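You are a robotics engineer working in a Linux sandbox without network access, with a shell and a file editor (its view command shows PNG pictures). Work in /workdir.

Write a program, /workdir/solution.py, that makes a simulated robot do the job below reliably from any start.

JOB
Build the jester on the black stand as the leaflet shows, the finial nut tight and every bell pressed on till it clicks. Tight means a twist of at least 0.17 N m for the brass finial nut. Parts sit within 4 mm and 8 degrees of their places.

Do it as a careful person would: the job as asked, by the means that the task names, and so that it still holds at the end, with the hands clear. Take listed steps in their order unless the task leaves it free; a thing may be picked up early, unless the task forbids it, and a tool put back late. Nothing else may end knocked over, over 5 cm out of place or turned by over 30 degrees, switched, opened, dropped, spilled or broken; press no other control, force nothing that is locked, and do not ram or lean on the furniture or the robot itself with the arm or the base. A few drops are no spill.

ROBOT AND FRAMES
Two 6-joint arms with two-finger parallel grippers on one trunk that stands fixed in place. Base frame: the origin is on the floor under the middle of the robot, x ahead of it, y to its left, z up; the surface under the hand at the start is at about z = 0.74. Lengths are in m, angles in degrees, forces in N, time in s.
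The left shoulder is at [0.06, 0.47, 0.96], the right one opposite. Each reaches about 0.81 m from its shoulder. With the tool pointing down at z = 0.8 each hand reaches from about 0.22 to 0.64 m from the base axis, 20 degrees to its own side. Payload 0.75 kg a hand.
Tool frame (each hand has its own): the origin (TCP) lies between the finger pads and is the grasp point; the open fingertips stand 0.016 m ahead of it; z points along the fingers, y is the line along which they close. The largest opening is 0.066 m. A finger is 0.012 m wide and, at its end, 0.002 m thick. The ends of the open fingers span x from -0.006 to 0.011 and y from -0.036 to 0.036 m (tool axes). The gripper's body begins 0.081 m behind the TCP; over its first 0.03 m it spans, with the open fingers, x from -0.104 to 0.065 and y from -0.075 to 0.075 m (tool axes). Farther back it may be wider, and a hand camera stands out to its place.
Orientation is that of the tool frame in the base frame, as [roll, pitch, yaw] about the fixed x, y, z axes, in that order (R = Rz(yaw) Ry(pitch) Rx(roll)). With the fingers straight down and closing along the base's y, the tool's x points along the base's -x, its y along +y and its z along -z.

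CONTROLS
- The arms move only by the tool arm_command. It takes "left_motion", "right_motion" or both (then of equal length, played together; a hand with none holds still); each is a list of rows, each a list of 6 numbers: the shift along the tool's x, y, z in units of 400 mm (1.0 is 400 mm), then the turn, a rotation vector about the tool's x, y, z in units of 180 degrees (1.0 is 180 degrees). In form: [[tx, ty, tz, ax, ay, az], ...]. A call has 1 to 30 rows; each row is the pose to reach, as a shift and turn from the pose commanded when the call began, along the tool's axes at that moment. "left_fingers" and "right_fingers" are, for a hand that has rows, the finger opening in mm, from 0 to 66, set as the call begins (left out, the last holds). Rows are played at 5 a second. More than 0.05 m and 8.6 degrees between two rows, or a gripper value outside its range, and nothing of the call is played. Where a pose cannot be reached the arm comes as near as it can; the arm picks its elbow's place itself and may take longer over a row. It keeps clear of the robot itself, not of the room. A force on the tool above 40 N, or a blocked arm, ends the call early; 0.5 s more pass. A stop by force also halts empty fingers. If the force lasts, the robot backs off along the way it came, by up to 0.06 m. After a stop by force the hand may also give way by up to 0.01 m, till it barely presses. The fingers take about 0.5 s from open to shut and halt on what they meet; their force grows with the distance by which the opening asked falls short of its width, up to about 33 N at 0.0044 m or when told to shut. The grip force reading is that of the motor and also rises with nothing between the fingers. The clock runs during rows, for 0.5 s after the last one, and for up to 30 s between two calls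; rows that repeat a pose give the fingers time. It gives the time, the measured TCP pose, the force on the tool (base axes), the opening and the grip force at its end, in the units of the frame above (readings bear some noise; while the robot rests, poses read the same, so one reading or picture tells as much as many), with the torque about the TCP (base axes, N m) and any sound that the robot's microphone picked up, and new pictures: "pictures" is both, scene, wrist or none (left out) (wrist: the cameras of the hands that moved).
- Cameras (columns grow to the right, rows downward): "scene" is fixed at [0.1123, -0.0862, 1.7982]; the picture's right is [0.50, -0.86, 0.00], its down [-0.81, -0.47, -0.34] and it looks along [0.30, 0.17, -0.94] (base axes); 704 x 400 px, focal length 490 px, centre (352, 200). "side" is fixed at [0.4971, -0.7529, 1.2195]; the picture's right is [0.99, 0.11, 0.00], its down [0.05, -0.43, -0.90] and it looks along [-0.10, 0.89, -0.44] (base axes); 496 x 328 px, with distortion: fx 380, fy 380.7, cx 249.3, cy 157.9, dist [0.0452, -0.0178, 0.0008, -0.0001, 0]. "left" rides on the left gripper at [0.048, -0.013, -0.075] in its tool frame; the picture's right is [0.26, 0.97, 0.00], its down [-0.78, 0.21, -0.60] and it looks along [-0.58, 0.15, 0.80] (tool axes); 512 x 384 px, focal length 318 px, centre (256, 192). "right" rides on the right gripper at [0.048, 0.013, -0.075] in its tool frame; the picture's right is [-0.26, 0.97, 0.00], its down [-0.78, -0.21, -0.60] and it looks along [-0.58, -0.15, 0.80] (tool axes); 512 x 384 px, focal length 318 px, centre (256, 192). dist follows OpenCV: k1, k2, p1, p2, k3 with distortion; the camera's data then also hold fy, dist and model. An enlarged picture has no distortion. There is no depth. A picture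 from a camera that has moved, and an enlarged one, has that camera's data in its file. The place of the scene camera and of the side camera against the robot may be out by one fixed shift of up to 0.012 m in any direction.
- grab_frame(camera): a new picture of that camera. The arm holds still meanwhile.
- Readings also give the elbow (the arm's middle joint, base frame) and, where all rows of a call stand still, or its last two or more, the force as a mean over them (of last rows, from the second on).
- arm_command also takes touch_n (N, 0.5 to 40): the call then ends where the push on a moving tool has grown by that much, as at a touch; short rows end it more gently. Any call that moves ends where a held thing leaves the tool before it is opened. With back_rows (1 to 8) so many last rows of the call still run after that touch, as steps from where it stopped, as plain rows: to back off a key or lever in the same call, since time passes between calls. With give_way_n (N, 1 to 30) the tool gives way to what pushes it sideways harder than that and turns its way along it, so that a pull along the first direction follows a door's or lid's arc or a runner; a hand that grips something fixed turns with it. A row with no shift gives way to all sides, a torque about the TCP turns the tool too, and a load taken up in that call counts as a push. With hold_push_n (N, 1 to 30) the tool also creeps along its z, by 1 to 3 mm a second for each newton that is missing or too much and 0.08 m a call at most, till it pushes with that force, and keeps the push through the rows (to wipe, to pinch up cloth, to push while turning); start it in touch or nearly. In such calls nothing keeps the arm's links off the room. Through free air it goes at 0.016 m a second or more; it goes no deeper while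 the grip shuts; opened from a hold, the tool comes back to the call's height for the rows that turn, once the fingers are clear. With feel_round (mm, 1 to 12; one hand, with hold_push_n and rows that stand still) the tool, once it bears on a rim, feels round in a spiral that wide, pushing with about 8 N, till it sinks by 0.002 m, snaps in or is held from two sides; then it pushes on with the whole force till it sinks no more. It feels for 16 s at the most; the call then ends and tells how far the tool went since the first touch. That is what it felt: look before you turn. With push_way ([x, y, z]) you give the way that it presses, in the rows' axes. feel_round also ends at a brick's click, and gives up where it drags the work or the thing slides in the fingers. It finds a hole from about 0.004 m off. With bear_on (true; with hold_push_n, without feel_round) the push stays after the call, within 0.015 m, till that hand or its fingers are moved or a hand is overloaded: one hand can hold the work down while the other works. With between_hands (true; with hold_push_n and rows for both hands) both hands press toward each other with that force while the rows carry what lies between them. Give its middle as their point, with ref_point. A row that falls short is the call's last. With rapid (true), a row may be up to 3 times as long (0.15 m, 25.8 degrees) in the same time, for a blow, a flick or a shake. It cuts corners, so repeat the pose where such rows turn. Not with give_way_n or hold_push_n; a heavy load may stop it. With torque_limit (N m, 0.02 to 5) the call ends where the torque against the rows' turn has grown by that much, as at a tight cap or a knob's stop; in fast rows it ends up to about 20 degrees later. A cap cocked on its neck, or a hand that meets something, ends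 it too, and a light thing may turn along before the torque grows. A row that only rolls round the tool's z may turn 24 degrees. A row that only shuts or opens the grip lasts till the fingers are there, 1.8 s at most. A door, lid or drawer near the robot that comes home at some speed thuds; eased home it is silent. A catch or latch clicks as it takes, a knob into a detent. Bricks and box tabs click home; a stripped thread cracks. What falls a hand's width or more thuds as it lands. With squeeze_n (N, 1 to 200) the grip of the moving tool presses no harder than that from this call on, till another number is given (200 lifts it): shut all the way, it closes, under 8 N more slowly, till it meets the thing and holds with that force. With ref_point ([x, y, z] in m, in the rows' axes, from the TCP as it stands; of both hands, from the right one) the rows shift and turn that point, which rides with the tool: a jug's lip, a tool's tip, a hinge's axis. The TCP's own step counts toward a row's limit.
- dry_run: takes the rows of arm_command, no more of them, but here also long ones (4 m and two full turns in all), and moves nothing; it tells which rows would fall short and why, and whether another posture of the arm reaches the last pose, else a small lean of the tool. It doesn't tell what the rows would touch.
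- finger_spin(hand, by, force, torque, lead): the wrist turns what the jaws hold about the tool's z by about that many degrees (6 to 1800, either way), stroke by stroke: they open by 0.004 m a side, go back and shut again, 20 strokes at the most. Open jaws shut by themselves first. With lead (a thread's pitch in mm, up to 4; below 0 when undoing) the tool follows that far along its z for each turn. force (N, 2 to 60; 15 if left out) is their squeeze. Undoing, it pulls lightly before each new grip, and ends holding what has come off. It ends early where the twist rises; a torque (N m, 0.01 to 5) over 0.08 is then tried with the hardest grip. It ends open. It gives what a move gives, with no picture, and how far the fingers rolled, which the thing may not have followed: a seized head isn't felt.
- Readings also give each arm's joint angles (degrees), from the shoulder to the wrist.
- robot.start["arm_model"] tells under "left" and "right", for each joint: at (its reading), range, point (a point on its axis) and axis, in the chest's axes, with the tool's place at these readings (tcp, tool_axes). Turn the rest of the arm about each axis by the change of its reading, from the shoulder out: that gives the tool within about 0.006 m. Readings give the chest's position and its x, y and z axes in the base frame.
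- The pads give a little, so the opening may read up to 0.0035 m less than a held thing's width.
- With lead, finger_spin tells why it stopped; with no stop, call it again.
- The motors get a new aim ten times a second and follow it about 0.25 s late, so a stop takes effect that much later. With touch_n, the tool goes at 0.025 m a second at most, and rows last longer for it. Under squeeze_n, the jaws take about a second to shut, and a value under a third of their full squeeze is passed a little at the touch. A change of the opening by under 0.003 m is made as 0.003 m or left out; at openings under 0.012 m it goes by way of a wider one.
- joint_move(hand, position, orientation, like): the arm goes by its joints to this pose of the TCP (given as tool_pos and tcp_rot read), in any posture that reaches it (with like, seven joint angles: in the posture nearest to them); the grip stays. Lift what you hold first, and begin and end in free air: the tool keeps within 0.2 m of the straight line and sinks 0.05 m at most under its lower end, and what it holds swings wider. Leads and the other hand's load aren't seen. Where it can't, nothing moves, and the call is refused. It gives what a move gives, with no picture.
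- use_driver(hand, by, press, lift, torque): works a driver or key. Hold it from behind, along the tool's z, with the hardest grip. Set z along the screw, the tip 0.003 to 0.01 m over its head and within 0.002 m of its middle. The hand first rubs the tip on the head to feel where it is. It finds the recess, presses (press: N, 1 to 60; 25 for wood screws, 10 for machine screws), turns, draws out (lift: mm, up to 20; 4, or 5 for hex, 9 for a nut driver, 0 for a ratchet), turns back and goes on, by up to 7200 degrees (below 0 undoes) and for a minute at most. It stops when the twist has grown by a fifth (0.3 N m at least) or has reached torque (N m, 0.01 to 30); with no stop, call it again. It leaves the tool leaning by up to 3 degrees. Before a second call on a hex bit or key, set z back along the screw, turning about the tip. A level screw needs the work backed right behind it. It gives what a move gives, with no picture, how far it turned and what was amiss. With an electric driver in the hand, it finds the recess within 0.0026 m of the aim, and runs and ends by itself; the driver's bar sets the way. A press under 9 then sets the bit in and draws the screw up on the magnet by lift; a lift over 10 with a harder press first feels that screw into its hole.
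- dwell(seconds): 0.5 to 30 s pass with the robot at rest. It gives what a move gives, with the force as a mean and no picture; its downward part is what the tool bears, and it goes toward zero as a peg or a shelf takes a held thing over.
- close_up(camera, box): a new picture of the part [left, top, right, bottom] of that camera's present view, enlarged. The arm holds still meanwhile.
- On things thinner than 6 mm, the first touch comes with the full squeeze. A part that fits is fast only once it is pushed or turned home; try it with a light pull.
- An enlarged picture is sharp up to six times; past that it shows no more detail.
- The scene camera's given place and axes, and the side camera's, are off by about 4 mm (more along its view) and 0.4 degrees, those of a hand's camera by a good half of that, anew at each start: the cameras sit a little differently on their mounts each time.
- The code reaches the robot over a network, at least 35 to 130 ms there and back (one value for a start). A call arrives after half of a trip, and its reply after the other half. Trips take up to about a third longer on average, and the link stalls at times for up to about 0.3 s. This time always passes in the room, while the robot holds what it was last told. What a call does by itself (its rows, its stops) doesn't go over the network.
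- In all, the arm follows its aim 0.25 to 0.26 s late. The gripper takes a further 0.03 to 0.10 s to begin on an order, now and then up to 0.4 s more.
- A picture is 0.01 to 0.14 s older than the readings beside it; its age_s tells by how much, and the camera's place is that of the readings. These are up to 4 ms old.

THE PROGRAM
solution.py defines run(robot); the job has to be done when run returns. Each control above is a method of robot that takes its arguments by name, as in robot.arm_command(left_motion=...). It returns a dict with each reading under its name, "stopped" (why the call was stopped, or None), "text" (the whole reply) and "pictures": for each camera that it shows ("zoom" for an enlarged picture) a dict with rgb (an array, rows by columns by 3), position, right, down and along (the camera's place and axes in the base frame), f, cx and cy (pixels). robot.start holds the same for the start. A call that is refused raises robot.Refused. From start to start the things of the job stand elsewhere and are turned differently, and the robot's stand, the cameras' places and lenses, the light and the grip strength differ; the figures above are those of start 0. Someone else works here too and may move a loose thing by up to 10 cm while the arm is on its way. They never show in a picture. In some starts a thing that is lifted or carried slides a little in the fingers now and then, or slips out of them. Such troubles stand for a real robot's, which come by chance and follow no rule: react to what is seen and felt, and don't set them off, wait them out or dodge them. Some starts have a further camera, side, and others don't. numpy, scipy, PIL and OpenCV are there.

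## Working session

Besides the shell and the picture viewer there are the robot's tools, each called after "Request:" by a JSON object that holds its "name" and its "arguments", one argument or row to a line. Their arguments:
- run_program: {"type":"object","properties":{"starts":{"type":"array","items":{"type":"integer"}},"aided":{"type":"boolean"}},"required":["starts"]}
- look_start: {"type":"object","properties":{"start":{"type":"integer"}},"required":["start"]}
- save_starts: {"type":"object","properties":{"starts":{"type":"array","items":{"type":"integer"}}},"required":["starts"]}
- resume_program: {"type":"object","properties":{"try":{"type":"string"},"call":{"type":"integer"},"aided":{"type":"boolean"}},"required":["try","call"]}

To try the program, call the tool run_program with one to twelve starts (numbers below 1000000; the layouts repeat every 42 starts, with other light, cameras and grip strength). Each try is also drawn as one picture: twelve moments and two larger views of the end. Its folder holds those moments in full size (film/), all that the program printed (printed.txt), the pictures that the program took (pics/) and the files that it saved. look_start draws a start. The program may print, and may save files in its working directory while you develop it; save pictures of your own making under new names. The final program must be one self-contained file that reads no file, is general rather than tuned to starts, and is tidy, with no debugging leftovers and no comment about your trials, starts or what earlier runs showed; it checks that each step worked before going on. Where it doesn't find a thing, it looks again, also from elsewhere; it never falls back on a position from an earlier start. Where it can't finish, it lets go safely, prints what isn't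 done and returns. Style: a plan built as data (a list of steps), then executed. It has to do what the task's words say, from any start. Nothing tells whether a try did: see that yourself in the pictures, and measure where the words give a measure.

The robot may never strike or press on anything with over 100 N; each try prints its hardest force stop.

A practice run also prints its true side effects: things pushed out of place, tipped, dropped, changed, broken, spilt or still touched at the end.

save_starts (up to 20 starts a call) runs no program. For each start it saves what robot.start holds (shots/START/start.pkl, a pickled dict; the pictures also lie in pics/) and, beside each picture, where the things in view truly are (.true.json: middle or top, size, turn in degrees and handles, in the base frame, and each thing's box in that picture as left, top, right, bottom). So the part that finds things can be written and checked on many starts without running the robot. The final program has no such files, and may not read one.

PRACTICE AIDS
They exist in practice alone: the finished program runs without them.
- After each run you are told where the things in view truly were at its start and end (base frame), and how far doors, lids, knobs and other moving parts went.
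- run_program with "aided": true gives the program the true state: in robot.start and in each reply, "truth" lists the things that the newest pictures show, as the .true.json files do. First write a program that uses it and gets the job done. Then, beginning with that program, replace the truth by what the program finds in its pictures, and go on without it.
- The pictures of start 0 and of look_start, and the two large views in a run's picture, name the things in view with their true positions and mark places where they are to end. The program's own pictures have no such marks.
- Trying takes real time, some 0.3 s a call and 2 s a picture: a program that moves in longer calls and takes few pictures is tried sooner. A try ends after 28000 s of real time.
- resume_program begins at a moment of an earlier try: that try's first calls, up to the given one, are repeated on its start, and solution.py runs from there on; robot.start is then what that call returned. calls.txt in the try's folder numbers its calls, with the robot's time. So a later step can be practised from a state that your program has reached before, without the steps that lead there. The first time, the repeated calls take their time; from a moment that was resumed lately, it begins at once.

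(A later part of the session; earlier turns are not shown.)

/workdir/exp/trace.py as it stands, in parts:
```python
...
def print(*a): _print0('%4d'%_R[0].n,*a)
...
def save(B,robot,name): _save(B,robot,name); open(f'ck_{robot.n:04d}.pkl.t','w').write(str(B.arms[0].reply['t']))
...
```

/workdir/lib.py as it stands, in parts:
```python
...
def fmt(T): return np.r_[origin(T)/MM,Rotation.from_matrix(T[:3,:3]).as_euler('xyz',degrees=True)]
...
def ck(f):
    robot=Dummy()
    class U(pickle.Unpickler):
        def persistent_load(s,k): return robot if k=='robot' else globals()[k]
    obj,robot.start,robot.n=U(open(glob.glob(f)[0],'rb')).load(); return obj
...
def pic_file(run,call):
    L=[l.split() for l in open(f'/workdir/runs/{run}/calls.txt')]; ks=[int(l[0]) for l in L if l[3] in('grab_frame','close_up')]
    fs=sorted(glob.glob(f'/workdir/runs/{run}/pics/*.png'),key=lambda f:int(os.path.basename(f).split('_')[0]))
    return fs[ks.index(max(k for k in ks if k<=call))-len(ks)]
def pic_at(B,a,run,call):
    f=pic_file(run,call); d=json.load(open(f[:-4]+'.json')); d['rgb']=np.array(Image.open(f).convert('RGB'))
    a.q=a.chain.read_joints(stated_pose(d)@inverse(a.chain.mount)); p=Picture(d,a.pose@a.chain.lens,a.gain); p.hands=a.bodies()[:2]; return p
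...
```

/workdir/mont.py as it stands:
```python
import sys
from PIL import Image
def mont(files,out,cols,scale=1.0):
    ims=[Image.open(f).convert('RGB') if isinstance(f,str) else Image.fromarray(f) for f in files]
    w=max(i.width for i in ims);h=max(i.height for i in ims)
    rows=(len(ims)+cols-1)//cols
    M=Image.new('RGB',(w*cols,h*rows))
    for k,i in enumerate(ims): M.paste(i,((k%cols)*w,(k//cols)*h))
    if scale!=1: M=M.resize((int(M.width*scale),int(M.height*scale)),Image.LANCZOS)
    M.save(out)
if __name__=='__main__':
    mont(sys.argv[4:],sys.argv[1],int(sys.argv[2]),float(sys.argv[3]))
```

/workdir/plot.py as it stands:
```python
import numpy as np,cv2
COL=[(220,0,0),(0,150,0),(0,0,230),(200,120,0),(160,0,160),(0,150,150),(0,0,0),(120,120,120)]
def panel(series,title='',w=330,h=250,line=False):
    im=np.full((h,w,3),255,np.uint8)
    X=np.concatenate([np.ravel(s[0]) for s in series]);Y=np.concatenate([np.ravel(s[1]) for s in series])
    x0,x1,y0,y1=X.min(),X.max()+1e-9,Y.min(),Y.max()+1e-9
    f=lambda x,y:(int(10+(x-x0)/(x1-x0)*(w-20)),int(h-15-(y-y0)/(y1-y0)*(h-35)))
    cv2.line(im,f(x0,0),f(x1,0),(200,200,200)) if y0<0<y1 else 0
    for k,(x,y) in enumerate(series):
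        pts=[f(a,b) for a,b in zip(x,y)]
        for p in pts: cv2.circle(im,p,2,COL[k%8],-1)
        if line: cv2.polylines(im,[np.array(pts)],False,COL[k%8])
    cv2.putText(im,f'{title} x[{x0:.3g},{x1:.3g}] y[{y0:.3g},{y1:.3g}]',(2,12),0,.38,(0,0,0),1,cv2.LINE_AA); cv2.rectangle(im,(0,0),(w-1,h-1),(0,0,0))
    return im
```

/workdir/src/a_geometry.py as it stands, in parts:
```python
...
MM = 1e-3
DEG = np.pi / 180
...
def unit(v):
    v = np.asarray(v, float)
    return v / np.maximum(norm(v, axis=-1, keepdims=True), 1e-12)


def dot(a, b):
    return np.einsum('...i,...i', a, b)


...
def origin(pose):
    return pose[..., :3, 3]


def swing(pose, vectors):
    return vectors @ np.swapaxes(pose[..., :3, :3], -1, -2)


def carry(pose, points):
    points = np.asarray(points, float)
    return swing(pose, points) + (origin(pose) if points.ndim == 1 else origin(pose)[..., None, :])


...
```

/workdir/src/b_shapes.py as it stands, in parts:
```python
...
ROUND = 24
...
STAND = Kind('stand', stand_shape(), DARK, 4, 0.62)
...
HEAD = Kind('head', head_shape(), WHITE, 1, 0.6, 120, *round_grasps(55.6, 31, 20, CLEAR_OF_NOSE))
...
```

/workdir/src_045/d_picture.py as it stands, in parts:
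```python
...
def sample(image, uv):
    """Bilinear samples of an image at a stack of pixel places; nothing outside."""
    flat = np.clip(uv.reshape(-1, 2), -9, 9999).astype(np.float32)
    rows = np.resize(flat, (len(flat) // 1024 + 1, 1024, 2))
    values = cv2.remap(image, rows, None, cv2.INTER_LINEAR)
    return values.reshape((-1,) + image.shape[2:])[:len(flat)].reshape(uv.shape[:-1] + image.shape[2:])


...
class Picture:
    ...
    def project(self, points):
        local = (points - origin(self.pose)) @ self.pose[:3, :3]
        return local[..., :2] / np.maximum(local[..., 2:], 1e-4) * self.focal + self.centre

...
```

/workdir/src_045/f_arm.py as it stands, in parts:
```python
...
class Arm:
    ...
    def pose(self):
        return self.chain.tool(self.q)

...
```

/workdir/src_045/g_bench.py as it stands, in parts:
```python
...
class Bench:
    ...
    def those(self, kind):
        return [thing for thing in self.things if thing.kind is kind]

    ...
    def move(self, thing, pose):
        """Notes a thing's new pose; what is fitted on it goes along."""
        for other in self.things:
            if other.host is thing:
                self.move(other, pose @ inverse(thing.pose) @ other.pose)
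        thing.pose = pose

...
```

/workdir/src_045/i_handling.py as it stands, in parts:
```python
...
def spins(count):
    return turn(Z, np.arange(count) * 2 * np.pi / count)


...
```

View /workdir/v/a.png

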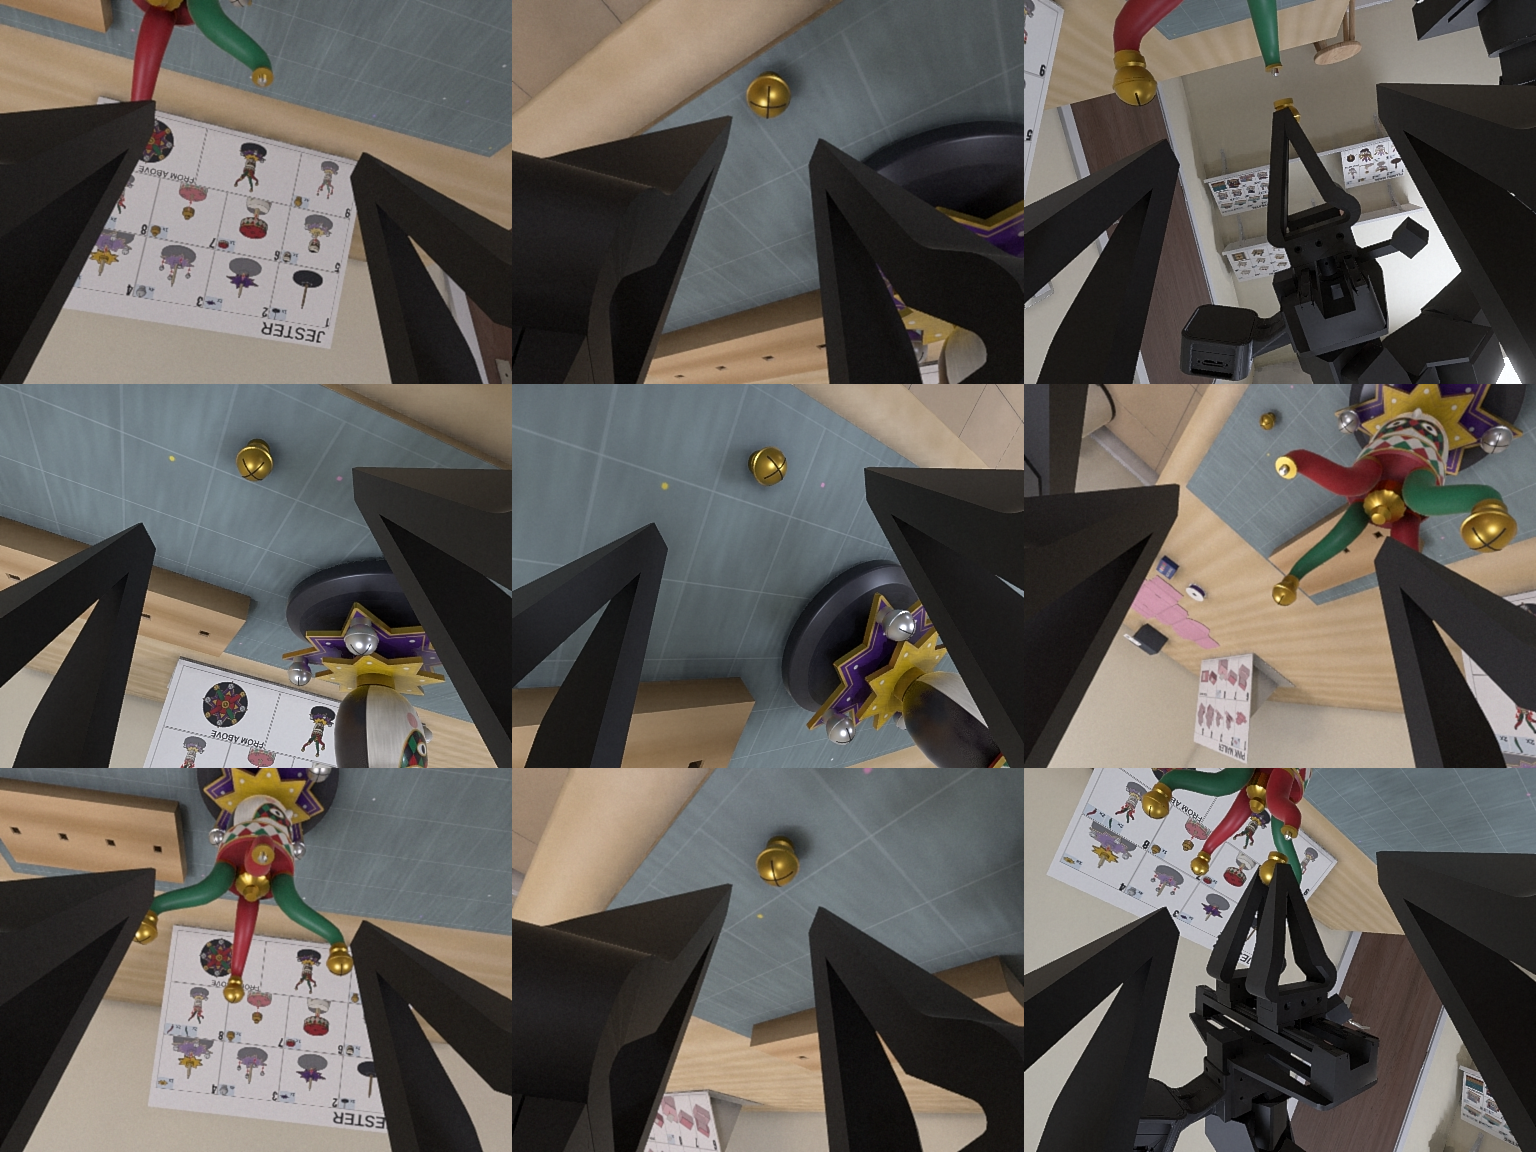

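```bash
cd /workdir && cat lib.py | head -60; ls runs/045_start22 | grep ck_ | tr '\n' ' '; grep -n "seat" runs/045_start22/solution.py | head -60
```

```text
import glob,pickle,sys,time,os
for _f in sorted(glob.glob('/workdir/src/?_*.py')): exec(compile(open(_f).read(),_f,'exec'))
from mont import mont
from plot import panel
from PIL import Image
np.set_printoptions(linewidth=200,suppress=True,precision=2)
def load(f): return pickle.load(open(f,'rb'))
def readpose(r,h): return frame(Rotation.from_euler('xyz',r[h+'_tcp_rot'],degrees=True).as_rotvec(),r[h+'_tool_pos'])
def overlay(pic,bodies,others=(),scale=1,gain=1.):
    im=np.clip(pic.rgb*gain,0,255).astype(np.uint8).copy()
    if scale!=1: im=cv2.resize(im,None,fx=scale,fy=scale,interpolation=cv2.INTER_CUBIC)
    for i,(sh,po) in enumerate(bodies):
        e=Edges(pic,sh,po,list(others)+[b for j,b in enumerate(bodies) if j!=i],1.2*MM)
        b,m=e.pulls(np.zeros(len(e.uv)),0.25*MM)
        for (u,v),w in zip(e.uv,b):
            cv2.circle(im,(int(((u+.5)*scale-.5)*16),int(((v+.5)*scale-.5)*16)),14,(0,255,0) if w>.3 else (255,0,255),-1,cv2.LINE_AA,4)
    return im
def fmt(T): return np.r_[origin(T)/MM,Rotation.from_matrix(T[:3,:3]).as_euler('xyz',degrees=True)]
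def sub(f,a,b):
    s=open(f).read(); assert a in s,(f,a); open(f,'w').write(s.replace(a,b))
class Dummy: pass
def ck(f):
    robot=Dummy()
    class U(pickle.Unpickler):
        def persistent_load(s,k): return robot if k=='robot' else globals()[k]
    obj,robot.start,robot.n=U(open(glob.glob(f)[0],'rb')).load(); return obj
def survey_data(n):
    B,out,ds=ck(f'/workdir/runs/017_start{n}/ck_*'); pics=[]
    for side,q,q2,d in out:
        a=B.arms[side=='right']; a.q=q; B.other(a).q=q2
        p=Picture(d,a.pose@a.chain.lens,a.gain); p.hands=a.bodies()[:2]+B.other(a).bodies(); pics.append(p)
    return B,pics
STARTS=[0,1,2,4,7,9,10,12,14,16,17]
def view_data(n):
    B,out=ck(sorted(glob.glob(f'/workdir/runs/018_start{n}/ck_*'))[-1]); res=[]
    for i,g,ps in out:
        for p in ps: p.rgb=(p.data['rgb']*g).astype(np.float32)
        res.append((B.things[i],ps[:2],ps[2:]))
    return B,res
VS=[1,2,7,9,12,16,19]
import json
def run_pics(B,run,lo,hi):
    out=[]
    for f in sorted(glob.glob(f'/workdir/runs/{run}/pics/*_*.png')):
        b=os.path.basename(f)[:-4]; k,side=int(b.split('_')[0]),b.split('_')[1]
        if lo<=k<=hi and side in ('left','right'):
            d=json.load(open(f[:-4]+'.json')); d['rgb']=np.array(Image.open(f).convert('RGB')); a=B.arms[side=='right']
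            q=a.chain.read_joints(stated_pose(d)@inverse(a.chain.mount)); p=Picture(d,a.chain.predict(q)[0],a.gain); p.hands=a.bodies(q,.066)[:2]+B.other(a).bodies(); p.k=k; out.append(p)
    return out
def pic_file(run,call):
    L=[l.split() for l in open(f'/workdir/runs/{run}/calls.txt')]; ks=[int(l[0]) for l in L if l[3] in('grab_frame','close_up')]
    fs=sorted(glob.glob(f'/workdir/runs/{run}/pics/*.png'),key=lambda f:int(os.path.basename(f).split('_')[0]))
    return fs[ks.index(max(k for k in ks if k<=call))-len(ks)]
def pic_at(B,a,run,call):
    f=pic_file(run,call); d=json.load(open(f[:-4]+'.json')); d['rgb']=np.array(Image.open(f).convert('RGB'))
    a.q=a.chain.read_joints(stated_pose(d)@inverse(a.chain.mount)); p=Picture(d,a.pose@a.chain.lens,a.gain); p.hands=a.bodies()[:2]; return p
def pics_of_calls(B,run,lo,hi):
    ks=[int(l.split()[0]) for l in open(f'/workdir/runs/{run}/calls.txt') if l.split()[3]=='grab_frame']
    n=[int(os.path.basename(pic_file(run,k)).split('_')[0]) for k in ks if lo<=k<=hi]
    return run_pics(B,run,min(n),max(n))
ck_0061.pkl ck_0061.pkl.t ck_0129.pkl ck_0129.pkl.t ck_0201.pkl ck_0201.pkl.t ck_0383.pkl ck_0383.pkl.t ck_0445.pkl ck_0445.pkl.t ck_0509.pkl ck_0509.pkl.t ck_0584.pkl ck_0584.pkl.t ck_0652.pkl ck_0652.pkl.t ck_0715.pkl ck_0715.pkl.t ck_0786.pkl ck_0786.pkl.t ck_1205.pkl ck_1205.pkl.t ck_1226s.pkl ck_1351.pkl ck_1351.pkl.t ck_1486.pkl ck_1486.pkl.t ck_1505s.pkl ck_1539s.pkl ck_1723.pkl ck_1723.pkl.t ck_1754s.pkl ck_1769s.pkl ck_1950.pkl ck_1950.pkl.t ck_2044.pkl ck_2044.pkl.t ck_2118s.pkl ck_2193.pkl ck_2193.pkl.t ck_2254.pkl ck_2254.pkl.t ck_2322.pkl ck_2322.pkl.t 369:    """host: the thing on which it has been fitted; seat: its due pose on that; lay: its pose when last picked up."""
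373:    seat: np.ndarray = None
1217:    def reseat(self):
1218:        """Takes all built things to be just on their seats again, as single sightings may have led astray."""
1221:                self.move(thing, thing.host.pose @ thing.seat)
1624:    """How well a thing held by each of some grasps can be passed in the air to the hand that is to seat it."""
1982:    """Gets a thing into a hand that can seat it, by way of the other hand or the mat if need be; returns that arm."""
2041:    bench.reseat()
2085:        bench.reseat()
2090:def is_seated(bench, arm, thing, host, seat):
2091:    """Looks whether a thing is on its seat; notes its pose if it is near."""
2092:    thing.pose = host.pose @ seat
2095:    thing.pose = seat = host.pose @ seat
2096:    seen = bench.refit(thing, free([1.5 * MM, 1.5 * MM, 3 * MM], 3, about=thing.middle - origin(seat)), close)
2097:    off = gap(seat, seen.pose) * np.r_[[1] * 5, thing.kind.symmetry != ROUND]
2118:    """Moves a held thing along the vertical through its seat; heights count from there."""
2129:    def seat(self):
2130:        return self.host.pose @ self.thing.seat
2138:        return carry(self.arm.pose, self.point) - carry(self.seat, self.place.tip)
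2146:        """Whether the thing has slid off beside a small seat."""
2170:        tip = nudged(self.seat @ shift(self.place.tip), np.r_[self.offset + height * Z, self.twist])
2175:        """Brings the thing over its seat, and for a small seat the other hand's camera beside it."""
2177:        cost, seat = place.holds(bench, arm, self.thing, present_grasp(arm), host).best(0)
2179:            raise Setback('the %s cannot be seated as it is held' % self.thing.kind.name)
2181:            host.pose = seat @ inverse(place.seat)
2182:        self.thing.seat, self.lined_grip = inverse(host.pose) @ seat, arm.grip
2190:        """Finds postures from which the other hand's camera sees a small seat from new sides."""
2200:        """The other hand's pictures of the seat that show the thing too."""
2210:        """Sees how the thing sits in the fingers, and just where its seat is from there."""
2472:    sight_host(bench, arm, crown, origin(place.seat))
2477:    turner.nut.seat = place.seat
2486:    """A seat for a kind of thing in its host's frame; entry: the height over it at which the two first meet."""
2489:    seat: np.ndarray
2501:        return carry(self.seat, self.tip + self.entry * Z)
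2509:        return self.seat @ spins(max(self.kind.symmetry, STAND.symmetry * (self.host is STAND)))
2564:    thing = Thing(place.kind, host.pose @ place.seat, host, place.seat)
2574:        seated = is_seated(bench, arm, thing, host, place.seat)
2577:    if seated:
2579:        bench.things.append(Thing(place.kind, thing.pose, None if place.kind in BELLS else host, place.seat))
2580:    return seated and place.kind not in BELLS
2587:    thing = loose(bench, place.kind, origin(host.pose @ place.seat))
2596:            arm.held, thing.host, thing.pose = None, host, guide.seat
2599:    if not thing.host and not is_seated(bench, arm, thing, host, place.seat):
2661:    jobs.sort(key=lambda job: -norm(origin(job[1].pose @ job[0].seat) - shoulder))
2726:    if who in ('reach_for','sight_host','is_seated','follow_host','take_bearings','align','look','follow_rack','find_stand'):
2796:    if any(t.host and t.kind is place.kind and norm(origin(t.pose-host.pose@place.seat))<.01 for t in B.things): return
```

```bash
cd /workdir && cat > q40.py <<'EOF'
from lib import *
for run in sys.argv[1:]:
    print(run)
    for f in sorted(glob.glob('runs/%s/ck_*.pkl' % run)):
        o = ck(f); B = o if isinstance(o, Bench) else o[0]
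        print('  ', os.path.basename(f), ' '.join('%s %.0f(%s)' % (t.kind.name[:5], fmt(t.pose)[5], '-' if getattr(t,'seat',None) is None else '%.0f' % fmt(t.seat)[5]) for t in B.things if (t.host or t.kind is STAND) and t.kind.symmetry != ROUND))
EOF
python3 q40.py 045_start22 045_start29 046_start27 2>&1 | cut -c1-220 | awk 'NR%2==1 || /start/'
```

```text
045_start22
   ck_0129.pkl stand 90(-) ruff 90(0)
   ck_0383.pkl stand 90(-) ruff 91(0)
   ck_0509.pkl stand 90(-) ruff 92(0)
   ck_0652.pkl stand 91(-) ruff 93(0) frill 91(-90) head 91(-0)
   ck_0786.pkl stand 91(-) ruff 93(0) frill 91(-90) crown 91(-90) head 91(-0)
   ck_1226s.pkl stand 178(-) ruff 179(0) frill 177(-90) crown 177(-90) head 177(-0)
   ck_1486.pkl stand 178(-) ruff 179(0) frill 177(-90) crown 177(-90) head 177(-0) red h -4(180) green -93(90)
   ck_1539s.pkl stand 178(-) ruff 179(0) frill 177(-90) crown 177(-90) head 177(-0) red h -4(180) green -93(90)
   ck_1754s.pkl stand 178(-) ruff 179(0) frill 177(-90) crown 176(-90) head 177(-0) red h -4(180) green -93(90) green 87(-90)
   ck_1950.pkl stand 178(-) ruff 179(0) frill 177(-90) crown 179(-90) head 177(-0) red h -1(180) green -90(90) green 90(-90) red h 178(0)
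   ck_2118s.pkl stand 178(-) ruff 179(0) frill 177(-90) crown 179(-90) head 177(-0) red h -5(180) green -94(90) green 90(-90) red h 178(0)
   ck_2254.pkl stand 178(-) ruff 179(0) frill 177(-90) crown 179(-90) head 177(-0) red h -5(180) green -93(90) green 88(-90) red h 178(0)
045_start29
   ck_0122.pkl stand -1(-) ruff -0(-0)
   ck_0249.pkl stand -1(-) ruff -1(-0)
   ck_0388.pkl stand -1(-) ruff -1(-0)
   ck_0524.pkl stand 89(-) ruff -1(-0) frill -0(0) head 90(-0)
   ck_0589s.pkl stand 89(-) ruff -1(-0) frill -0(0) crown 89(0) head 90(-0)
   ck_1036.pkl stand 168(-) ruff 78(-0) frill 79(0) crown 168(0) head 169(-0)
   ck_1235.pkl stand 168(-) ruff 78(-0) frill 79(0) crown 168(0) head 169(-0) red h -13(180) green -102(90)
   ck_1412s.pkl stand 168(-) ruff 78(-0) frill 79(0) crown 168(0) head 169(-0) green 77(-90) red h -13(180) green -102(90)
   ck_1577.pkl stand 168(-) ruff 78(-0) frill 79(0) crown 168(0) head 169(-0) green 78(-90) red h -13(180) green -102(90) red h 169(-0)
   ck_1732.pkl stand 168(-) ruff 78(-0) frill 79(0) crown 168(0) head 169(-0) green 77(-90) red h -13(180) green -102(90) red h 169(-0)
046_start27
   ck_0130.pkl stand 20(-) ruff 20(-0)
   ck_0287.pkl stand 20(-) ruff 20(-0)
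   ck_0427.pkl stand 20(-) ruff 20(-0)
   ck_0524s.pkl stand 20(-) ruff 20(-0) frill 21(-90)
   ck_0667.pkl stand 110(-) ruff 20(-0) frill 20(-90) crown 110(0) head 109(0)
   ck_1131.pkl stand -166(-) ruff 104(-0) frill 104(-90) crown -166(0) head -167(0)
   ck_1348.pkl stand -166(-) ruff 104(-0) frill 104(-90) crown -167(0) green -77(90) red h 14(180) head -167(0)
   ck_1528.pkl stand -166(-) ruff 104(-0) frill 104(-90) crown -167(0) red h -166(-0) green -77(90) red h 13(180) green 103(-90) head -167(0)
   ck_1672.pkl stand -166(-) ruff 104(-0) frill 104(-90) crown -167(0) red h -166(-0) green -79(90) red h 14(180) green 103(-90) head -167(0)
   ck_1799.pkl stand -166(-) ruff 104(-0) frill 104(-90) crown -167(0) red h -167(-0) green -79(90) red h 14(180) green 104(-90) head -167(0)
```

```bash
cd /workdir && cat src/m_nut.py; grep -n "HEAD" src/b_shapes.py; sed -n '/def head/,/^def /p' src/b_shapes.py; sed -n 436,452p runs/045_start22/log.txt | cut -c1-200; sed -n 1190,1210p runs/045_start22/calls.txt | cut -c1-120
```

```text
# ---------------------------------------------------------------- the nut

LEAD = 1 * MM / (2 * np.pi)
TIGHT, AMPLY_TIGHT = 0.18, 0.25
TURNING_GRASPS = round_grasps(25, 9.5, 4.5, [0])[0]


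class Turner:
    """Turns the nut about the post's axis in strokes, the hand leaning if it cannot stand upright there."""

    def __init__(self, bench, arm):
        self.bench, self.arm = bench, arm
        (self.stand,), (self.crown,), (self.nut,) = map(bench.those, (STAND, CROWN, NUT))
        room, angles, options = Room(bench, arm, bench.bodies(self.nut)), np.arange(0, -720, -7.5) * DEG, []
        for grasp in TURNING_GRASPS:
            lean = abs(grasp.frame[0, 2])
            self.grasp = shift(-grasp.frame[0, 3] * (lean < 0.01) * X) @ grasp.frame
            q = self.joints(angles)
            costs = np.where((leeway(q) > 4 * DEG) & (room.clearance(q, grasp.opening) > MM), strain(q), np.inf)
            for count in (25, 19, 14, 10, 7):
                means = np.lib.stride_tricks.sliding_window_view(costs, count).mean(1)
                options.append((0.5 * means.min() + 4 * lean + 30 / count, self.grasp, angles[means.argmin():][:count]))
        self.cost, self.grasp, self.angles = cheapest(options)
        self.home = origin(self.stand.pose)

    def tools(self, angles, shifts=0.):
        return shift(origin(self.nut.pose) + shifts) @ turn(Z, angles) @ self.grasp

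    def joints(self, angles, shifts=0.):
        return self.arm.chain.joints(self.tools(angles, shifts), rounds=5)

    def look(self):
        """Sees where the crown is now; returns the nut's height over it, and how far the crown has turned."""
        bench, crown, nut = self.bench, self.crown, self.nut
        pictures = [bench.shoot(self.arm, origin(nut.pose), 0.036)]
        seen = max((fit(CROWN.shape, pose, free([1.2 * MM, 1.2 * MM, 0], [0, 0, 3]), pictures, bench.bodies(crown))
                    for pose in crown.pose @ turn(Z, np.arange(10, -50, -5) * DEG)), key=lambda f: f.share)
        if seen.share < 0.45 * CROWN.clarity:
            raise Setback('the crown is not where it was')
        turned = -gap(crown.pose, seen.pose)[5]
        bench.move(self.stand, seen.pose @ inverse(crown.pose) @ self.stand.pose)
        starts = shift(origin(crown.pose) + np.outer(CROWN_HOLE[2] + np.arange(7), MM * Z))
        nut.pose = bench.refit(nut, free([0, 0, 0.6 * MM], 0), pictures, starts).pose
        return nut.pose[2, 3] - crown.pose[2, 3] - CROWN_HOLE[2] * MM, turned

    def grip(self):
        self.arm.settle(self.tools(self.angles[0]), -Z, within=0.6 * MM)
        self.arm.fingers(0, 5)
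        if self.arm.width < 18 * MM:
            raise Setback('the fingers missed the nut')

    def turn(self, angles, push):
        """Turns on, bearing down and drawing a creeping stand back; returns the motors' twist, friction included."""
        arm, angles, back = self.arm, np.atleast_1d(angles), (self.home - origin(self.stand.pose)) * [1, 1, 0]
        turned, pull = self.angles[0] - angles, unit(back) * 3 * MM * ramp(norm(back), 0.01, 0.02)
        shifts = np.outer(turned, -LEAD * Z) + np.outer(ramp(turned, 0, 45 * DEG), pull)
        arm.play(arm.led(self.joints(angles, shifts), arm.load(PINCH, -push * Z)))
        return -arm.wrench @ gap(*arm.chain.tool(self.joints(angles[-1] - np.array([0, DEG])), true=False)) / DEG

    def release(self):
        self.arm.ease()
        self.arm.fingers(TURNING_GRASPS.opening[0], 2)

    def turn_back(self, angle):
        self.arm.play(self.arm.led(self.joints(np.r_[angle, self.angles[self.angles >= angle][::-1]], MM * Z)))
        self.arm.take_aim()

    def run_down(self):
        """Turns in long strokes till the nut is nearly down; returns how far it still has to go."""
        to_go = np.inf
        while True:
            height, turned = self.look()
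            to_go = min(to_go, height)
            angles = self.angles[LEAD * (self.angles[0] - self.angles) < to_go - 0.5 * MM]
            if len(angles) < 7 or turned > 15 * DEG:
                break
            self.grip()
            self.turn(angles, 4)
            self.release()
            self.turn_back(angles[-1])
            to_go -= 0.6 * LEAD * np.ptp(angles)
        if height > 2 * MM:
            raise Setback('the nut does not go down')
        return height

    def feel(self, push, enough):
        """Makes a short stroke step by step, till the twist is enough; returns the twists."""
        twists = []
        for angle in np.linspace(*self.angles[[0, 6]], 16)[1:]:
            twists.append(self.turn(angle, push))
            if len(twists) > 5 and np.median(twists[-3:]) > enough:
                break
        self.release()
        self.turn_back(angle)
        return twists

    def tighten(self, height):
        """Turns with the hardest grip till the twist is ample, or the fingers keep slipping on the tight nut."""
        idle, twists = np.median(self.feel(0, np.inf)), []
        for _ in range(int((max(height, 0) + 1.5 * MM) / LEAD / np.ptp(self.angles[:7]))):
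            self.grip()
            twists.append(median_filter(self.feel(7, idle + AMPLY_TIGHT), 3, mode='constant').max() - idle)
            self.look()
            if twists[-1] > AMPLY_TIGHT or np.sum(np.greater(twists, TIGHT)) > 2:
                return print('The nut is tight with %.2f N m' % max(twists))
        raise Setback('the nut does not get tight')


def screw_tight(bench, place, crown):
    turner = min((Turner(bench, arm) for arm in bench.arms), key=lambda turner: turner.cost)
    if turner.cost == np.inf:
        raise Setback('neither hand has room to turn the nut')
    arm = turner.arm
    sight_host(bench, arm, crown, origin(place.seat))
    tool = turner.tools(turner.angles[0])
    bench.travel(arm, arm.chain.joints(backed(tool, STAND_OFF)), TURNING_GRASPS.opening[0])
    arm.glide(backed(tool, 3 * MM))
    turner.tighten(turner.run_down())
    turner.nut.seat = place.seat
    let_go(arm)
    follow_face(bench, arm)
305:HEAD = Kind('head', head_shape(), WHITE, 1, 0.6, 120, *round_grasps(55.6, 31, 20, CLEAR_OF_NOSE))
316:STOCK = [RACK, LEAFLET, STAND, RUFF, FRILL, CROWN, HEAD, *HORNS * 2, NUT] + [GOLD_BELL] * 4 + [SILVER_BELL] * 4
def head_shape():
    heights = np.linspace(0, 56, 15)
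    radii = CubicSpline(np.linspace(0, 56, 7), [12.7, 23.15, 26.55, 27.87, 27.7, 26.35, 24])(heights)
    face = np.where(abs(wrapped(np.arange(0.5, 48) * 7.5 - 45, 360)) < 97.5, WHITE, DARK)
    return Shape(bored(list(zip(radii, heights)), [face] * 14 + [np.where(face == WHITE, WHITE, ANY)], 48))


def crown_shape():
1192    look 180 lean 7 h -0.43 turned 0.4 yaw 87.2 [477.6 74.1 894.0] TRUE nut nan crown nan stand nan #230
1192 The nut is tight with 0.25 N m
1204    follow_face [0.0 0.0 0.0 -0.1 0.0 90.0] #231
1205 CHECKPOINT 1205 tight
1205 Done: screw the nut tight
1205 FIT red horn t 2012 real 2245
1215    follow_rack rack 0.77 [-0.3 0.3 0.0 0.0 0.0 0.0] #232
1215    inspect red horn 0.72 [648.2 -65.9 756.6] moved 0.6 tilt 90 #233
1215   relay
1215   take right red horn cost 5.6 w 8/19 lean 39 tilt 20 [0.4 4.2 -14.4]
1220    reach_for red horn 0.66 [-0.0 -0.1 -0.1 0.0 -0.1 -0.1] #234
1226 Setback: the fingers missed the red horn
1226 CHECKPOINT 1226 setback
1226   free_hands
1232 FIT red horn t 2069 real 2303
1241    inspect red horn 0.61 [693.0 -139.0 748.4] moved 0.9 tilt 59 #235
1251    follow_host crown 0.40 [0.1 -1.4 -0.7 0.1 0.3 0.1] #236
1190 1980.5 s arm_command
1191 1981.3 s joint_move
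1192 1981.4 s close_up
1193 1983.5 s arm_command
1194 1986.9 s arm_command
1195 1996.3 s arm_command
1196 1998.3 s arm_command
1197 1999.7 s arm_command
1198 2000.4 s joint_move
1199 2000.5 s grab_frame
1200 2000.6 s close_up
1201 2009.6 s arm_command
1202 2010.3 s joint_move
1203 2010.4 s grab_frame
1204 2010.5 s close_up
1205 2011.6 s arm_command
1206 2017.8 s arm_command
1207 2018.5 s joint_move
1208 2024.9 s arm_command
1209 2025.7 s joint_move
1210 2025.7 s grab_frame
```

```bash
cd /workdir && grep -H "follow_face" runs/04[56]*/log.txt | cut -c1-120; sed -n '/def views/,/def refit/p' src/g_bench.py; cat > q41.py <<'EOF'
from lib import *
import re
ims=[]
for run in sys.argv[1:]:
    l=[l for l in open(f'runs/{run}/log.txt') if 'follow_face' in l][0]
    k=int(l.split()[0])
    ks=[int(l.split()[0]) for l in open(f'runs/{run}/calls.txt') if l.split()[3]=='grab_frame']
    ks=[x for x in ks if x<=k][-2:]
    for x in ks: ims.append(Image.open(pic_file(run,x)).convert('RGB').rotate(180))
W=Image.new('RGB',(1024,384*len(ims)//2))
for i,im in enumerate(ims): W.paste(im,(512*(i%2),384*(i//2)))
W.save('v/a.png')
EOF
python3 q41.py 045_start22 045_start29 046_start27
```

```text
runs/045_start20/log.txt: 895    follow_face [0.0 0.0 0.0 -0.0 0.0 -0.0] #154
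runs/045_start21/log.txt:1002    follow_face [0.0 0.0 0.0 0.0 0.0 0.0] #172
runs/045_start22/log.txt:1204    follow_face [0.0 0.0 0.0 -0.1 0.0 90.0] #231
runs/045_start23/log.txt: 943    follow_face [0.0 0.0 0.0 -0.0 -0.0 -0.0] #155
runs/045_start24/log.txt: 941    follow_face [0.0 0.0 0.0 0.0 0.0 0.0] #157
runs/045_start25/log.txt:1093    follow_face [0.0 0.0 0.0 -0.0 -0.0 90.0] #170
runs/045_start26/log.txt: 999    follow_face [0.0 0.0 0.0 -0.0 -0.0 -0.0] #191
runs/045_start28/log.txt: 977    follow_face [0.0 0.0 0.0 -0.0 -0.0 0.0] #182
runs/045_start29/log.txt:1035    follow_face [0.0 0.0 0.0 0.0 0.0 90.0] #169
runs/045_start30/log.txt:1265    follow_face [0.0 0.0 0.0 0.0 0.0 0.0] #218
runs/045_start31/log.txt:1204    follow_face [0.0 0.0 0.0 0.0 -0.0 0.0] #191
runs/046_start126/log.txt:1006    follow_face [0.0 0.0 0.0 -0.0 0.0 0.0] #180
runs/046_start127/log.txt:1377    follow_face [0.0 0.0 0.0 0.0 -0.0 0.0] #250
runs/046_start128/log.txt:1131    follow_face [0.0 0.0 0.0 0.0 -0.0 0.0] #202
runs/046_start129/log.txt:1225    follow_face [0.0 0.0 0.0 0.0 -0.0 0.0] #184
runs/046_start130/log.txt:1181    follow_face [0.0 0.0 0.0 0.0 0.0 0.0] #210
runs/046_start132/log.txt:1046    follow_face [0.0 0.0 0.0 -0.0 -0.0 0.0] #182
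runs/046_start133/log.txt:1011    follow_face [0.0 0.0 0.0 0.0 -0.0 -0.0] #177
runs/046_start134/log.txt:1037    follow_face [0.0 0.0 0.0 -0.0 -0.0 -90.0] #189
runs/046_start136/log.txt: 953    follow_face [0.0 0.0 0.0 0.0 -0.0 90.0] #165
runs/046_start137/log.txt:1354    follow_face [0.0 0.0 0.0 0.0 0.0 -0.0] #322
runs/046_start138/log.txt: 998    follow_face [0.0 0.0 0.0 -0.0 -0.0 -0.0] #174
runs/046_start27/log.txt:1130    follow_face [0.0 0.0 0.0 -0.1 -0.1 90.0] #197
    def views(self, arm, thing, tilt=35, point=None, radius=None):
        """The whole and the close pictures of a thing from two sides."""
        point = thing.middle if point is None else point
        radius = radius or thing.kind.shape.radius + 10 * MM
        self.make_way_for(arm)
        ways = swing(tool_axes(azimuth(point - arm.chain.shoulder) + np.array([-48, 48]) * DEG, tilt * DEG), Z)
        return tuple(zip(*[(self.view(arm, self.vantage(arm, [thing], way, point, radius)), self.shoot(arm, point, radius))
                           for way in ways]))

    def refit(self, thing, freedom, pictures, poses=None, shape=None):
```

View /workdir/v/a.png

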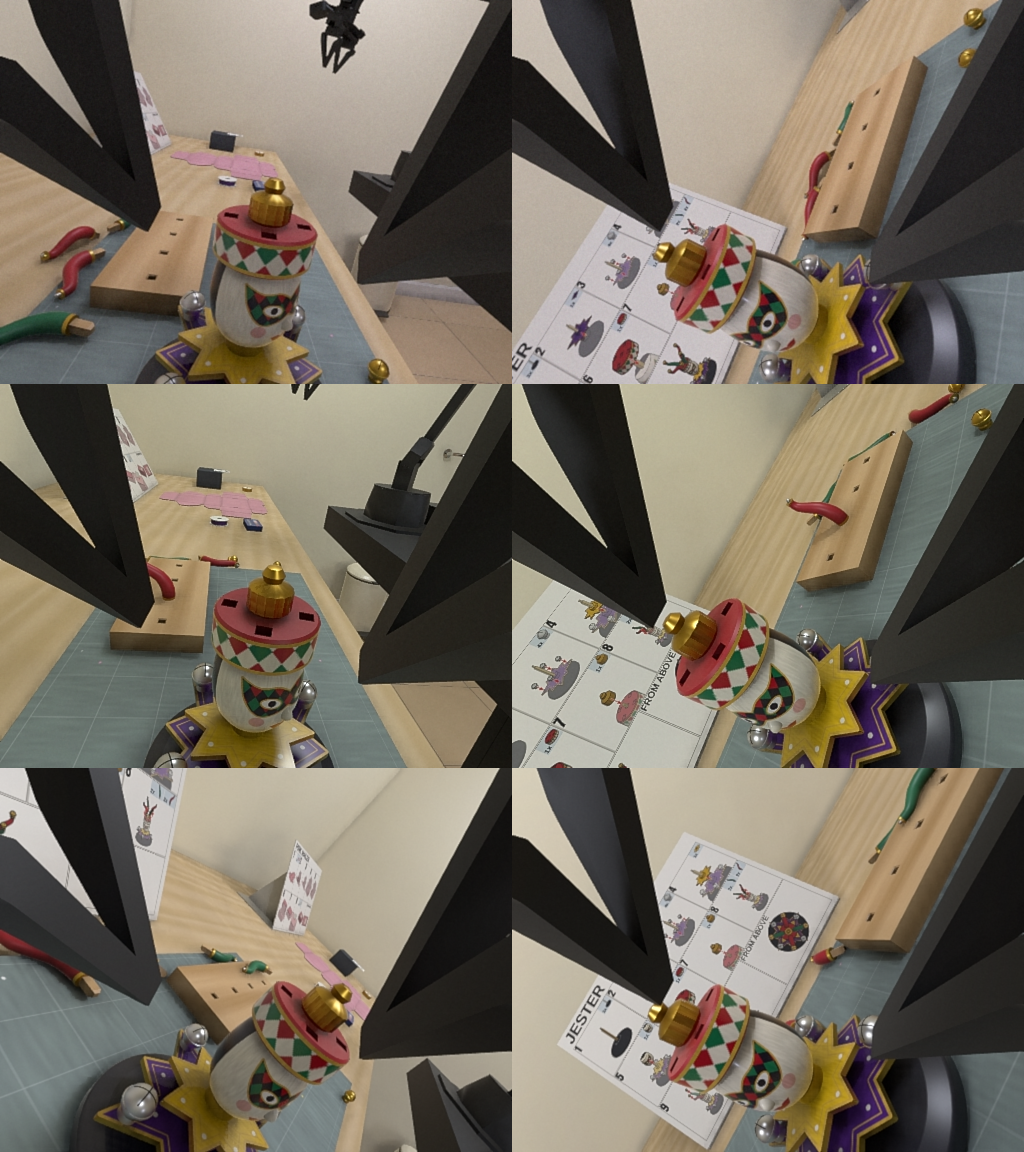

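```bash
cd /workdir && cat src/d_picture.py | head -120; sed -n '/^def bored/,/^def /p' src/b_shapes.py; sed -n '/^def lathe/,/^def /p' src/b_shapes.py; sed -n '/^class Shape/,/^def /p' src/b_shapes.py; grep -n "WHITE" src/*.py
```

```text
# ---------------------------------------------------------------- pictures and the mat's grid

GRID_PITCH = 0.05
GRID_LINES = (np.array([-150.5, -100, -50, 0, 50, 100, 150.5]) * MM,
              np.r_[-390.8, np.arange(-350, 351, 50), 390.2] * MM)
MAT_COLOUR = np.array([110., 126., 126.])


def stated_pose(data):
    pose = axes(data['right'], data['down'], data['along'], data['position'])
    return frame(rotvec_of(pose), origin(pose))


def sample(image, uv):
    """Bilinear samples of an image at a stack of pixel places; nothing outside."""
    flat = np.clip(uv.reshape(-1, 2), -9, 9999).astype(np.float32)
    rows = np.resize(flat, (len(flat) // 1024 + 1, 1024, 2))
    values = cv2.remap(image, rows, None, cv2.INTER_LINEAR)
    return values.reshape((-1,) + image.shape[2:])[:len(flat)].reshape(uv.shape[:-1] + image.shape[2:])


def ramp(value, low, high):
    return np.clip((value - low) / (high - low), 0, 1)


def likenesses(colours):
    """For each paint, how well these colours go with it (0 to 1)."""
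    if not colours.size:
        return np.zeros((len(PAINTS),) + colours.shape[:-1])
    hue, depth, light = np.moveaxis(cv2.cvtColor(colours, cv2.COLOR_RGB2HSV), -1, 0)

    def tint(middle, half, least):
        return ramp(abs(wrapped(hue - middle, 360)), 1.5 * half, half) * ramp(depth, least - 0.12, least)

    pale = ramp(depth, 0.36, 0.26)
    return np.array([np.ones_like(hue), tint(272, 22, 0.3), tint(47, 14, 0.58), tint(353, 14, 0.42),
                     tint(148, 22, 0.42), pale * ramp(light, 95, 135), ramp(light, 110, 70),
                     tint(36, 13, 0.25) * ramp(depth, 0.75, 0.62), ramp(depth, 0.6, 0.45) * ramp(light, 15, 45)])


class Picture:
    """A picture with its camera's pose, which may be out by slack sideways and by doubt along its sight."""

    def __init__(self, data, pose, gain=1., slack=0.4 * MM):
        self.data, self.pose, self.slack, self.doubt = data, pose, slack, 0.
        self.rgb = (data['rgb'] * gain).astype(np.float32)
        self.focal = data['f']
        self.centre = np.array([data['cx'], data['cy']]) - 0.5
        self.size = np.array(self.rgb.shape[1::-1])
        self.hands = []
        self.blurs = {}

    def blurred(self, stride):
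        level = round(2 * np.log2(stride))
        if level not in self.blurs:
            self.blurs[level] = cv2.GaussianBlur(self.rgb, (0, 0), 0.6 * 2 ** (level / 2))
        return self.blurs[level]

    def project(self, points):
        local = (points - origin(self.pose)) @ self.pose[:3, :3]
        return local[..., :2] / np.maximum(local[..., 2:], 1e-4) * self.focal + self.centre

    def shows(self, uv, margin=2):
        return ((uv > margin) & (uv < self.size - 1 - margin)).all(-1)

    def local_rays(self, uv):
        return np.concatenate([(uv - self.centre) / self.focal, np.ones(uv.shape[:-1] + (1,))], -1)

    def on_level(self, uv, height):
        return on_level(self.pose, self.local_rays(uv), height)

    def pixels(self, stride):
        rows, columns = np.mgrid[0:self.size[1]:stride, 0:self.size[0]:stride]
        return np.stack([columns.ravel(), rows.ravel()], -1)

    def covered(self, bodies):
        """The pixels that show any of the (shape, pose) bodies, with a small margin."""
        mask = np.zeros(self.rgb.shape[:2], np.uint8)
        for shape, pose in bodies:
            corners = carry(pose, shape.quads[:, 0])
            corners = corners[carry(inverse(self.pose), corners)[:, 2] > 5 * MM]
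            if len(corners):
                cv2.fillConvexPoly(mask, cv2.convexHull(np.round(self.project(corners)).astype(np.int32)), 1)
        return cv2.dilate(mask, np.ones((7, 7))) > 0

    def balance(self, places):
        """The gain that gives the mat its colour, if most of these places that are not hidden show it."""
        colours = sample(self.rgb, self.project(places))
        return MAT_COLOUR / np.median(colours[colours[:, 1] > 0.6 * np.percentile(colours[colours[:, 1] > 0, 1], 75)], 0)

    def ground(self):
        """+1 where the picture has the mat's colour, -1 where it has the table's."""
        red, green, blue = np.moveaxis(cv2.GaussianBlur(self.rgb, (0, 0), 1.5) + 1, -1, 0)
        mat = (red < 1.08 * blue) & (blue < 1.45 * red) & (green ** 2 > 0.95 * red * blue) & (abs(green - 125) < 55)
        wood = (red > 1.25 * blue) & (red < 2.1 * blue) & (green > 95)
        return mat.astype(np.float32) - wood

    def grid_points(self, reach):
        """Middles of the thin light lines on the mat, and the direction across each."""
        width = max(1.3, 0.0005 * self.focal / reach)
        light = cv2.GaussianBlur(np.log(self.rgb.sum(2) + 10), (0, 0), width)
        dy, dx = np.gradient(light)
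        (dxy, dxx), dyy = np.gradient(dx), np.gradient(dy, axis=0)
        angle = 0.5 * np.arctan2(-2 * dxy, dyy - dxx)
        split = np.hypot((dxx - dyy) / 2, dxy)
        curve = (dxx + dyy) / 2 - split - 1e-9
        offset = -(dx * np.cos(angle) + dy * np.sin(angle)) / curve
        on_mat = cv2.erode((self.ground() > 0).astype(np.uint8), np.ones((int(7 * width),) * 2), borderValue=0) > 0
        strength = -curve * width ** 2
        floor = max(0.007, 3 * np.median(abs(strength[on_mat]))) if on_mat.any() else 1
        rows, columns = np.nonzero(on_mat & (abs(offset) < 0.55) & (strength > floor) & (split > -0.3 * curve))
        across = np.stack([np.cos(angle[rows, columns]), np.sin(angle[rows, columns])], -1)
        return np.stack([columns, rows], -1) + across * offset[rows, columns, None], across


def on_level(pose, local_rays, height):
    """Where rays from a camera meet a level plane."""
    rays, start = swing(pose, local_rays), origin(pose)[..., None, :]
def bored(sections, paints, count=32):
    """A loft with the square hole for the post through it."""
    ends = [(square(8.4), sections[k][1]) for k in (0, -1)]
    return loft(ends[:1] + sections + ends[::-1], [ANY] + paints + [DARK], count)


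def dots(radius):
class Shape:
    """A painted surface of four-cornered faces, with points along its edges and all over its skin."""

    def __init__(self, *lofts, grain=2 * MM, middle=None):
        quads, paints, neighbours = [], [], []
        for rings, paint in lofts:
            ahead = np.roll(rings, -1, 1)
            faces = np.stack([rings[:-1], ahead[:-1], ahead[1:], rings[1:]], 2)
            index = sum(map(len, quads)) + np.arange(faces[..., 0, 0].size).reshape(faces.shape[:2])
            neighbours.append(np.stack([np.roll(index, -1, 1), np.r_[index[1:], index[-1:]]], -1).reshape(-1, 2))
            paints.append(np.array([np.broadcast_to(p, index.shape[1]) for p in
                                    (paint if isinstance(paint, list) else [paint] * len(index))]).ravel())
            quads.append(faces.reshape(-1, 4, 3))
        self.quads, self.paints = np.concatenate(quads), np.concatenate(paints)
        a, b, c, d = np.moveaxis(self.quads, 1, 0)
        self.normals = unit(np.cross(c - a, d - b))
        self.middle = (a.min(0) + c.max(0)) / 2 if middle is None else middle
        self.radius = norm(self.quads - self.middle, axis=-1).max()

        starts, runs = np.r_[b, c], np.r_[c - b, d - c]
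        lengths = norm(runs, axis=1)
        counts = (lengths / (0.7 * grain)).astype(int) + 1
        edge, share = subdivided(counts)
        self.points, self.runs = starts[edge] + share[:, None] * runs[edge], (runs / counts[:, None])[edge]
        self.sides = np.stack([np.tile(np.arange(len(a)), 2), np.concatenate(neighbours).T.ravel()], -1)[edge]
        self.marked = ((dot(*self.normals[self.sides.T]) < np.cos(28 * DEG))
                       | np.not_equal(*self.paints[self.sides.T]))

        face, u = subdivided((np.maximum(norm(b - a, axis=1), norm(c - d, axis=1)) * 2 / grain).astype(int) + 1)
        low, high = a[face] + u[:, None] * (b - a)[face], d[face] + u[:, None] * (c - d)[face]
        strip, v = subdivided((norm(high - low, axis=1) * 2 / grain).astype(int) + 1)
        skin = low[strip] + v[:, None] * (high - low)[strip]
        kept = sparse(skin, grain)
        self.skin, self.skin_faces = skin[kept], face[strip[kept]]


def sparse(points, grain):
src/b_shapes.py:5:ANY, PURPLE, YELLOW, RED, GREEN, WHITE, DARK, WOOD, SILVER = PAINTS = range(9)
src/b_shapes.py:98:    return [loft([(1.8, 4), (1.8, 4.02), (0.01, 4.02)], WHITE, 8, at) for at in ring_of(radius, 8)]
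src/b_shapes.py:119:    face = np.where(abs(wrapped(np.arange(0.5, 48) * 7.5 - 45, 360)) < 97.5, WHITE, DARK)
src/b_shapes.py:120:    return Shape(bored(list(zip(radii, heights)), [face] * 14 + [np.where(face == WHITE, WHITE, ANY)], 48))
src/b_shapes.py:178:    return Shape(bar(sections, [ANY, (ANY, ANY, WHITE, ANY), ANY, ANY]), grain=6 * MM)
src/b_shapes.py:300:LEAFLET = Kind('leaflet', leaflet_shape(), WHITE, 1, 0.6)
src/b_shapes.py:305:HEAD = Kind('head', head_shape(), WHITE, 1, 0.6, 120, *round_grasps(55.6, 31, 20, CLEAR_OF_NOSE))
src/e_fit.py:71:        nearby[WHITE], nearby[GREEN] = likeness[SILVER], maximum_filter1d(likeness[GREEN], 5)
src/l_fitting.py:63:            whites.extend(faces[:, 1, seen].T == WHITE)
```

```bash
cd /workdir && cat > facelib.py <<'EOF'
from lib import *
WRONG=['045_start22','045_start29','046_start27']
def face_data():
    out=[]
    for d in sorted(glob.glob('runs/04[3456]_*')):
        run=os.path.basename(d)
        if not os.path.exists(d+'/log.txt'): continue
        ls=[l for l in open(d+'/log.txt') if 'follow_face' in l]
        if not ls: continue
        k=int(ls[0].split()[0])
        cks=[f for f in sorted(glob.glob(d+'/ck_*.pkl')) if int(os.path.basename(f)[3:7])>=k]
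        if not cks: continue
        try: o=ck(cks[0])
        except Exception as e: print(run,e); continue
        B=o if isinstance(o,Bench) else o[0]
        ks=[int(l.split()[0]) for l in open(d+'/calls.txt') if l.split()[3]=='grab_frame']
        ks=[x for x in ks if x<=k][-2:]
        ps=[pic_at(B,B.arms['right' in pic_file(run,x)],run,x) for x in ks]
        head=B.those(HEAD)[0]
        if run in WRONG: B.move(head.host,head.host.pose@spins(4)[3])
        out.append((run,B,head,ps,ls[0].split()[-2]))
    return out
EOF
cat > q42.py <<'EOF'
from facelib import *
rows=[]
hs=np.arange(55.5,0,-.5); az=np.arange(-180,180,1.)
rad=CubicSpline(np.linspace(0,56,7),[12.7,23.15,26.55,27.87,27.7,26.35,24])(hs)
A,H=np.meshgrid((az+45)*DEG,hs); R=rad[:,None]+0*A
P=np.stack([R*np.cos(A),R*np.sin(A),H],-1)*MM; N=np.stack([np.cos(A),np.sin(A),0*A],-1)
for run,B,head,ps,ch in face_data():
    W=carry(head.pose,P.reshape(-1,3)); n=swing(head.pose,N.reshape(-1,3))
    best=np.zeros(len(W)); im=np.zeros((len(W),3))+[0,0,120]
    for p in ps:
        c=dot(unit(origin(p.pose)-W),n); m=(c>best)&(c>.1)
        im[m]=sample(p.rgb,p.project(W))[m]; best=np.maximum(best,c)
    im=np.clip(im.reshape(P.shape),0,255).astype(np.uint8).copy()
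    cv2.putText(im,run[2:]+' '+ch,(2,108),0,.4,(0,255,0)); im[:,180]=[255,0,0]; im[:,[82,277]]=[255,255,0]
    rows.append(im)
while len(rows)%4: rows.append(0*rows[0])
Image.fromarray(np.vstack([np.hstack(rows[i:i+4]) for i in range(0,len(rows),4)])).save('v/a.png')
EOF
python3 q42.py
```

```text
(no output)
```

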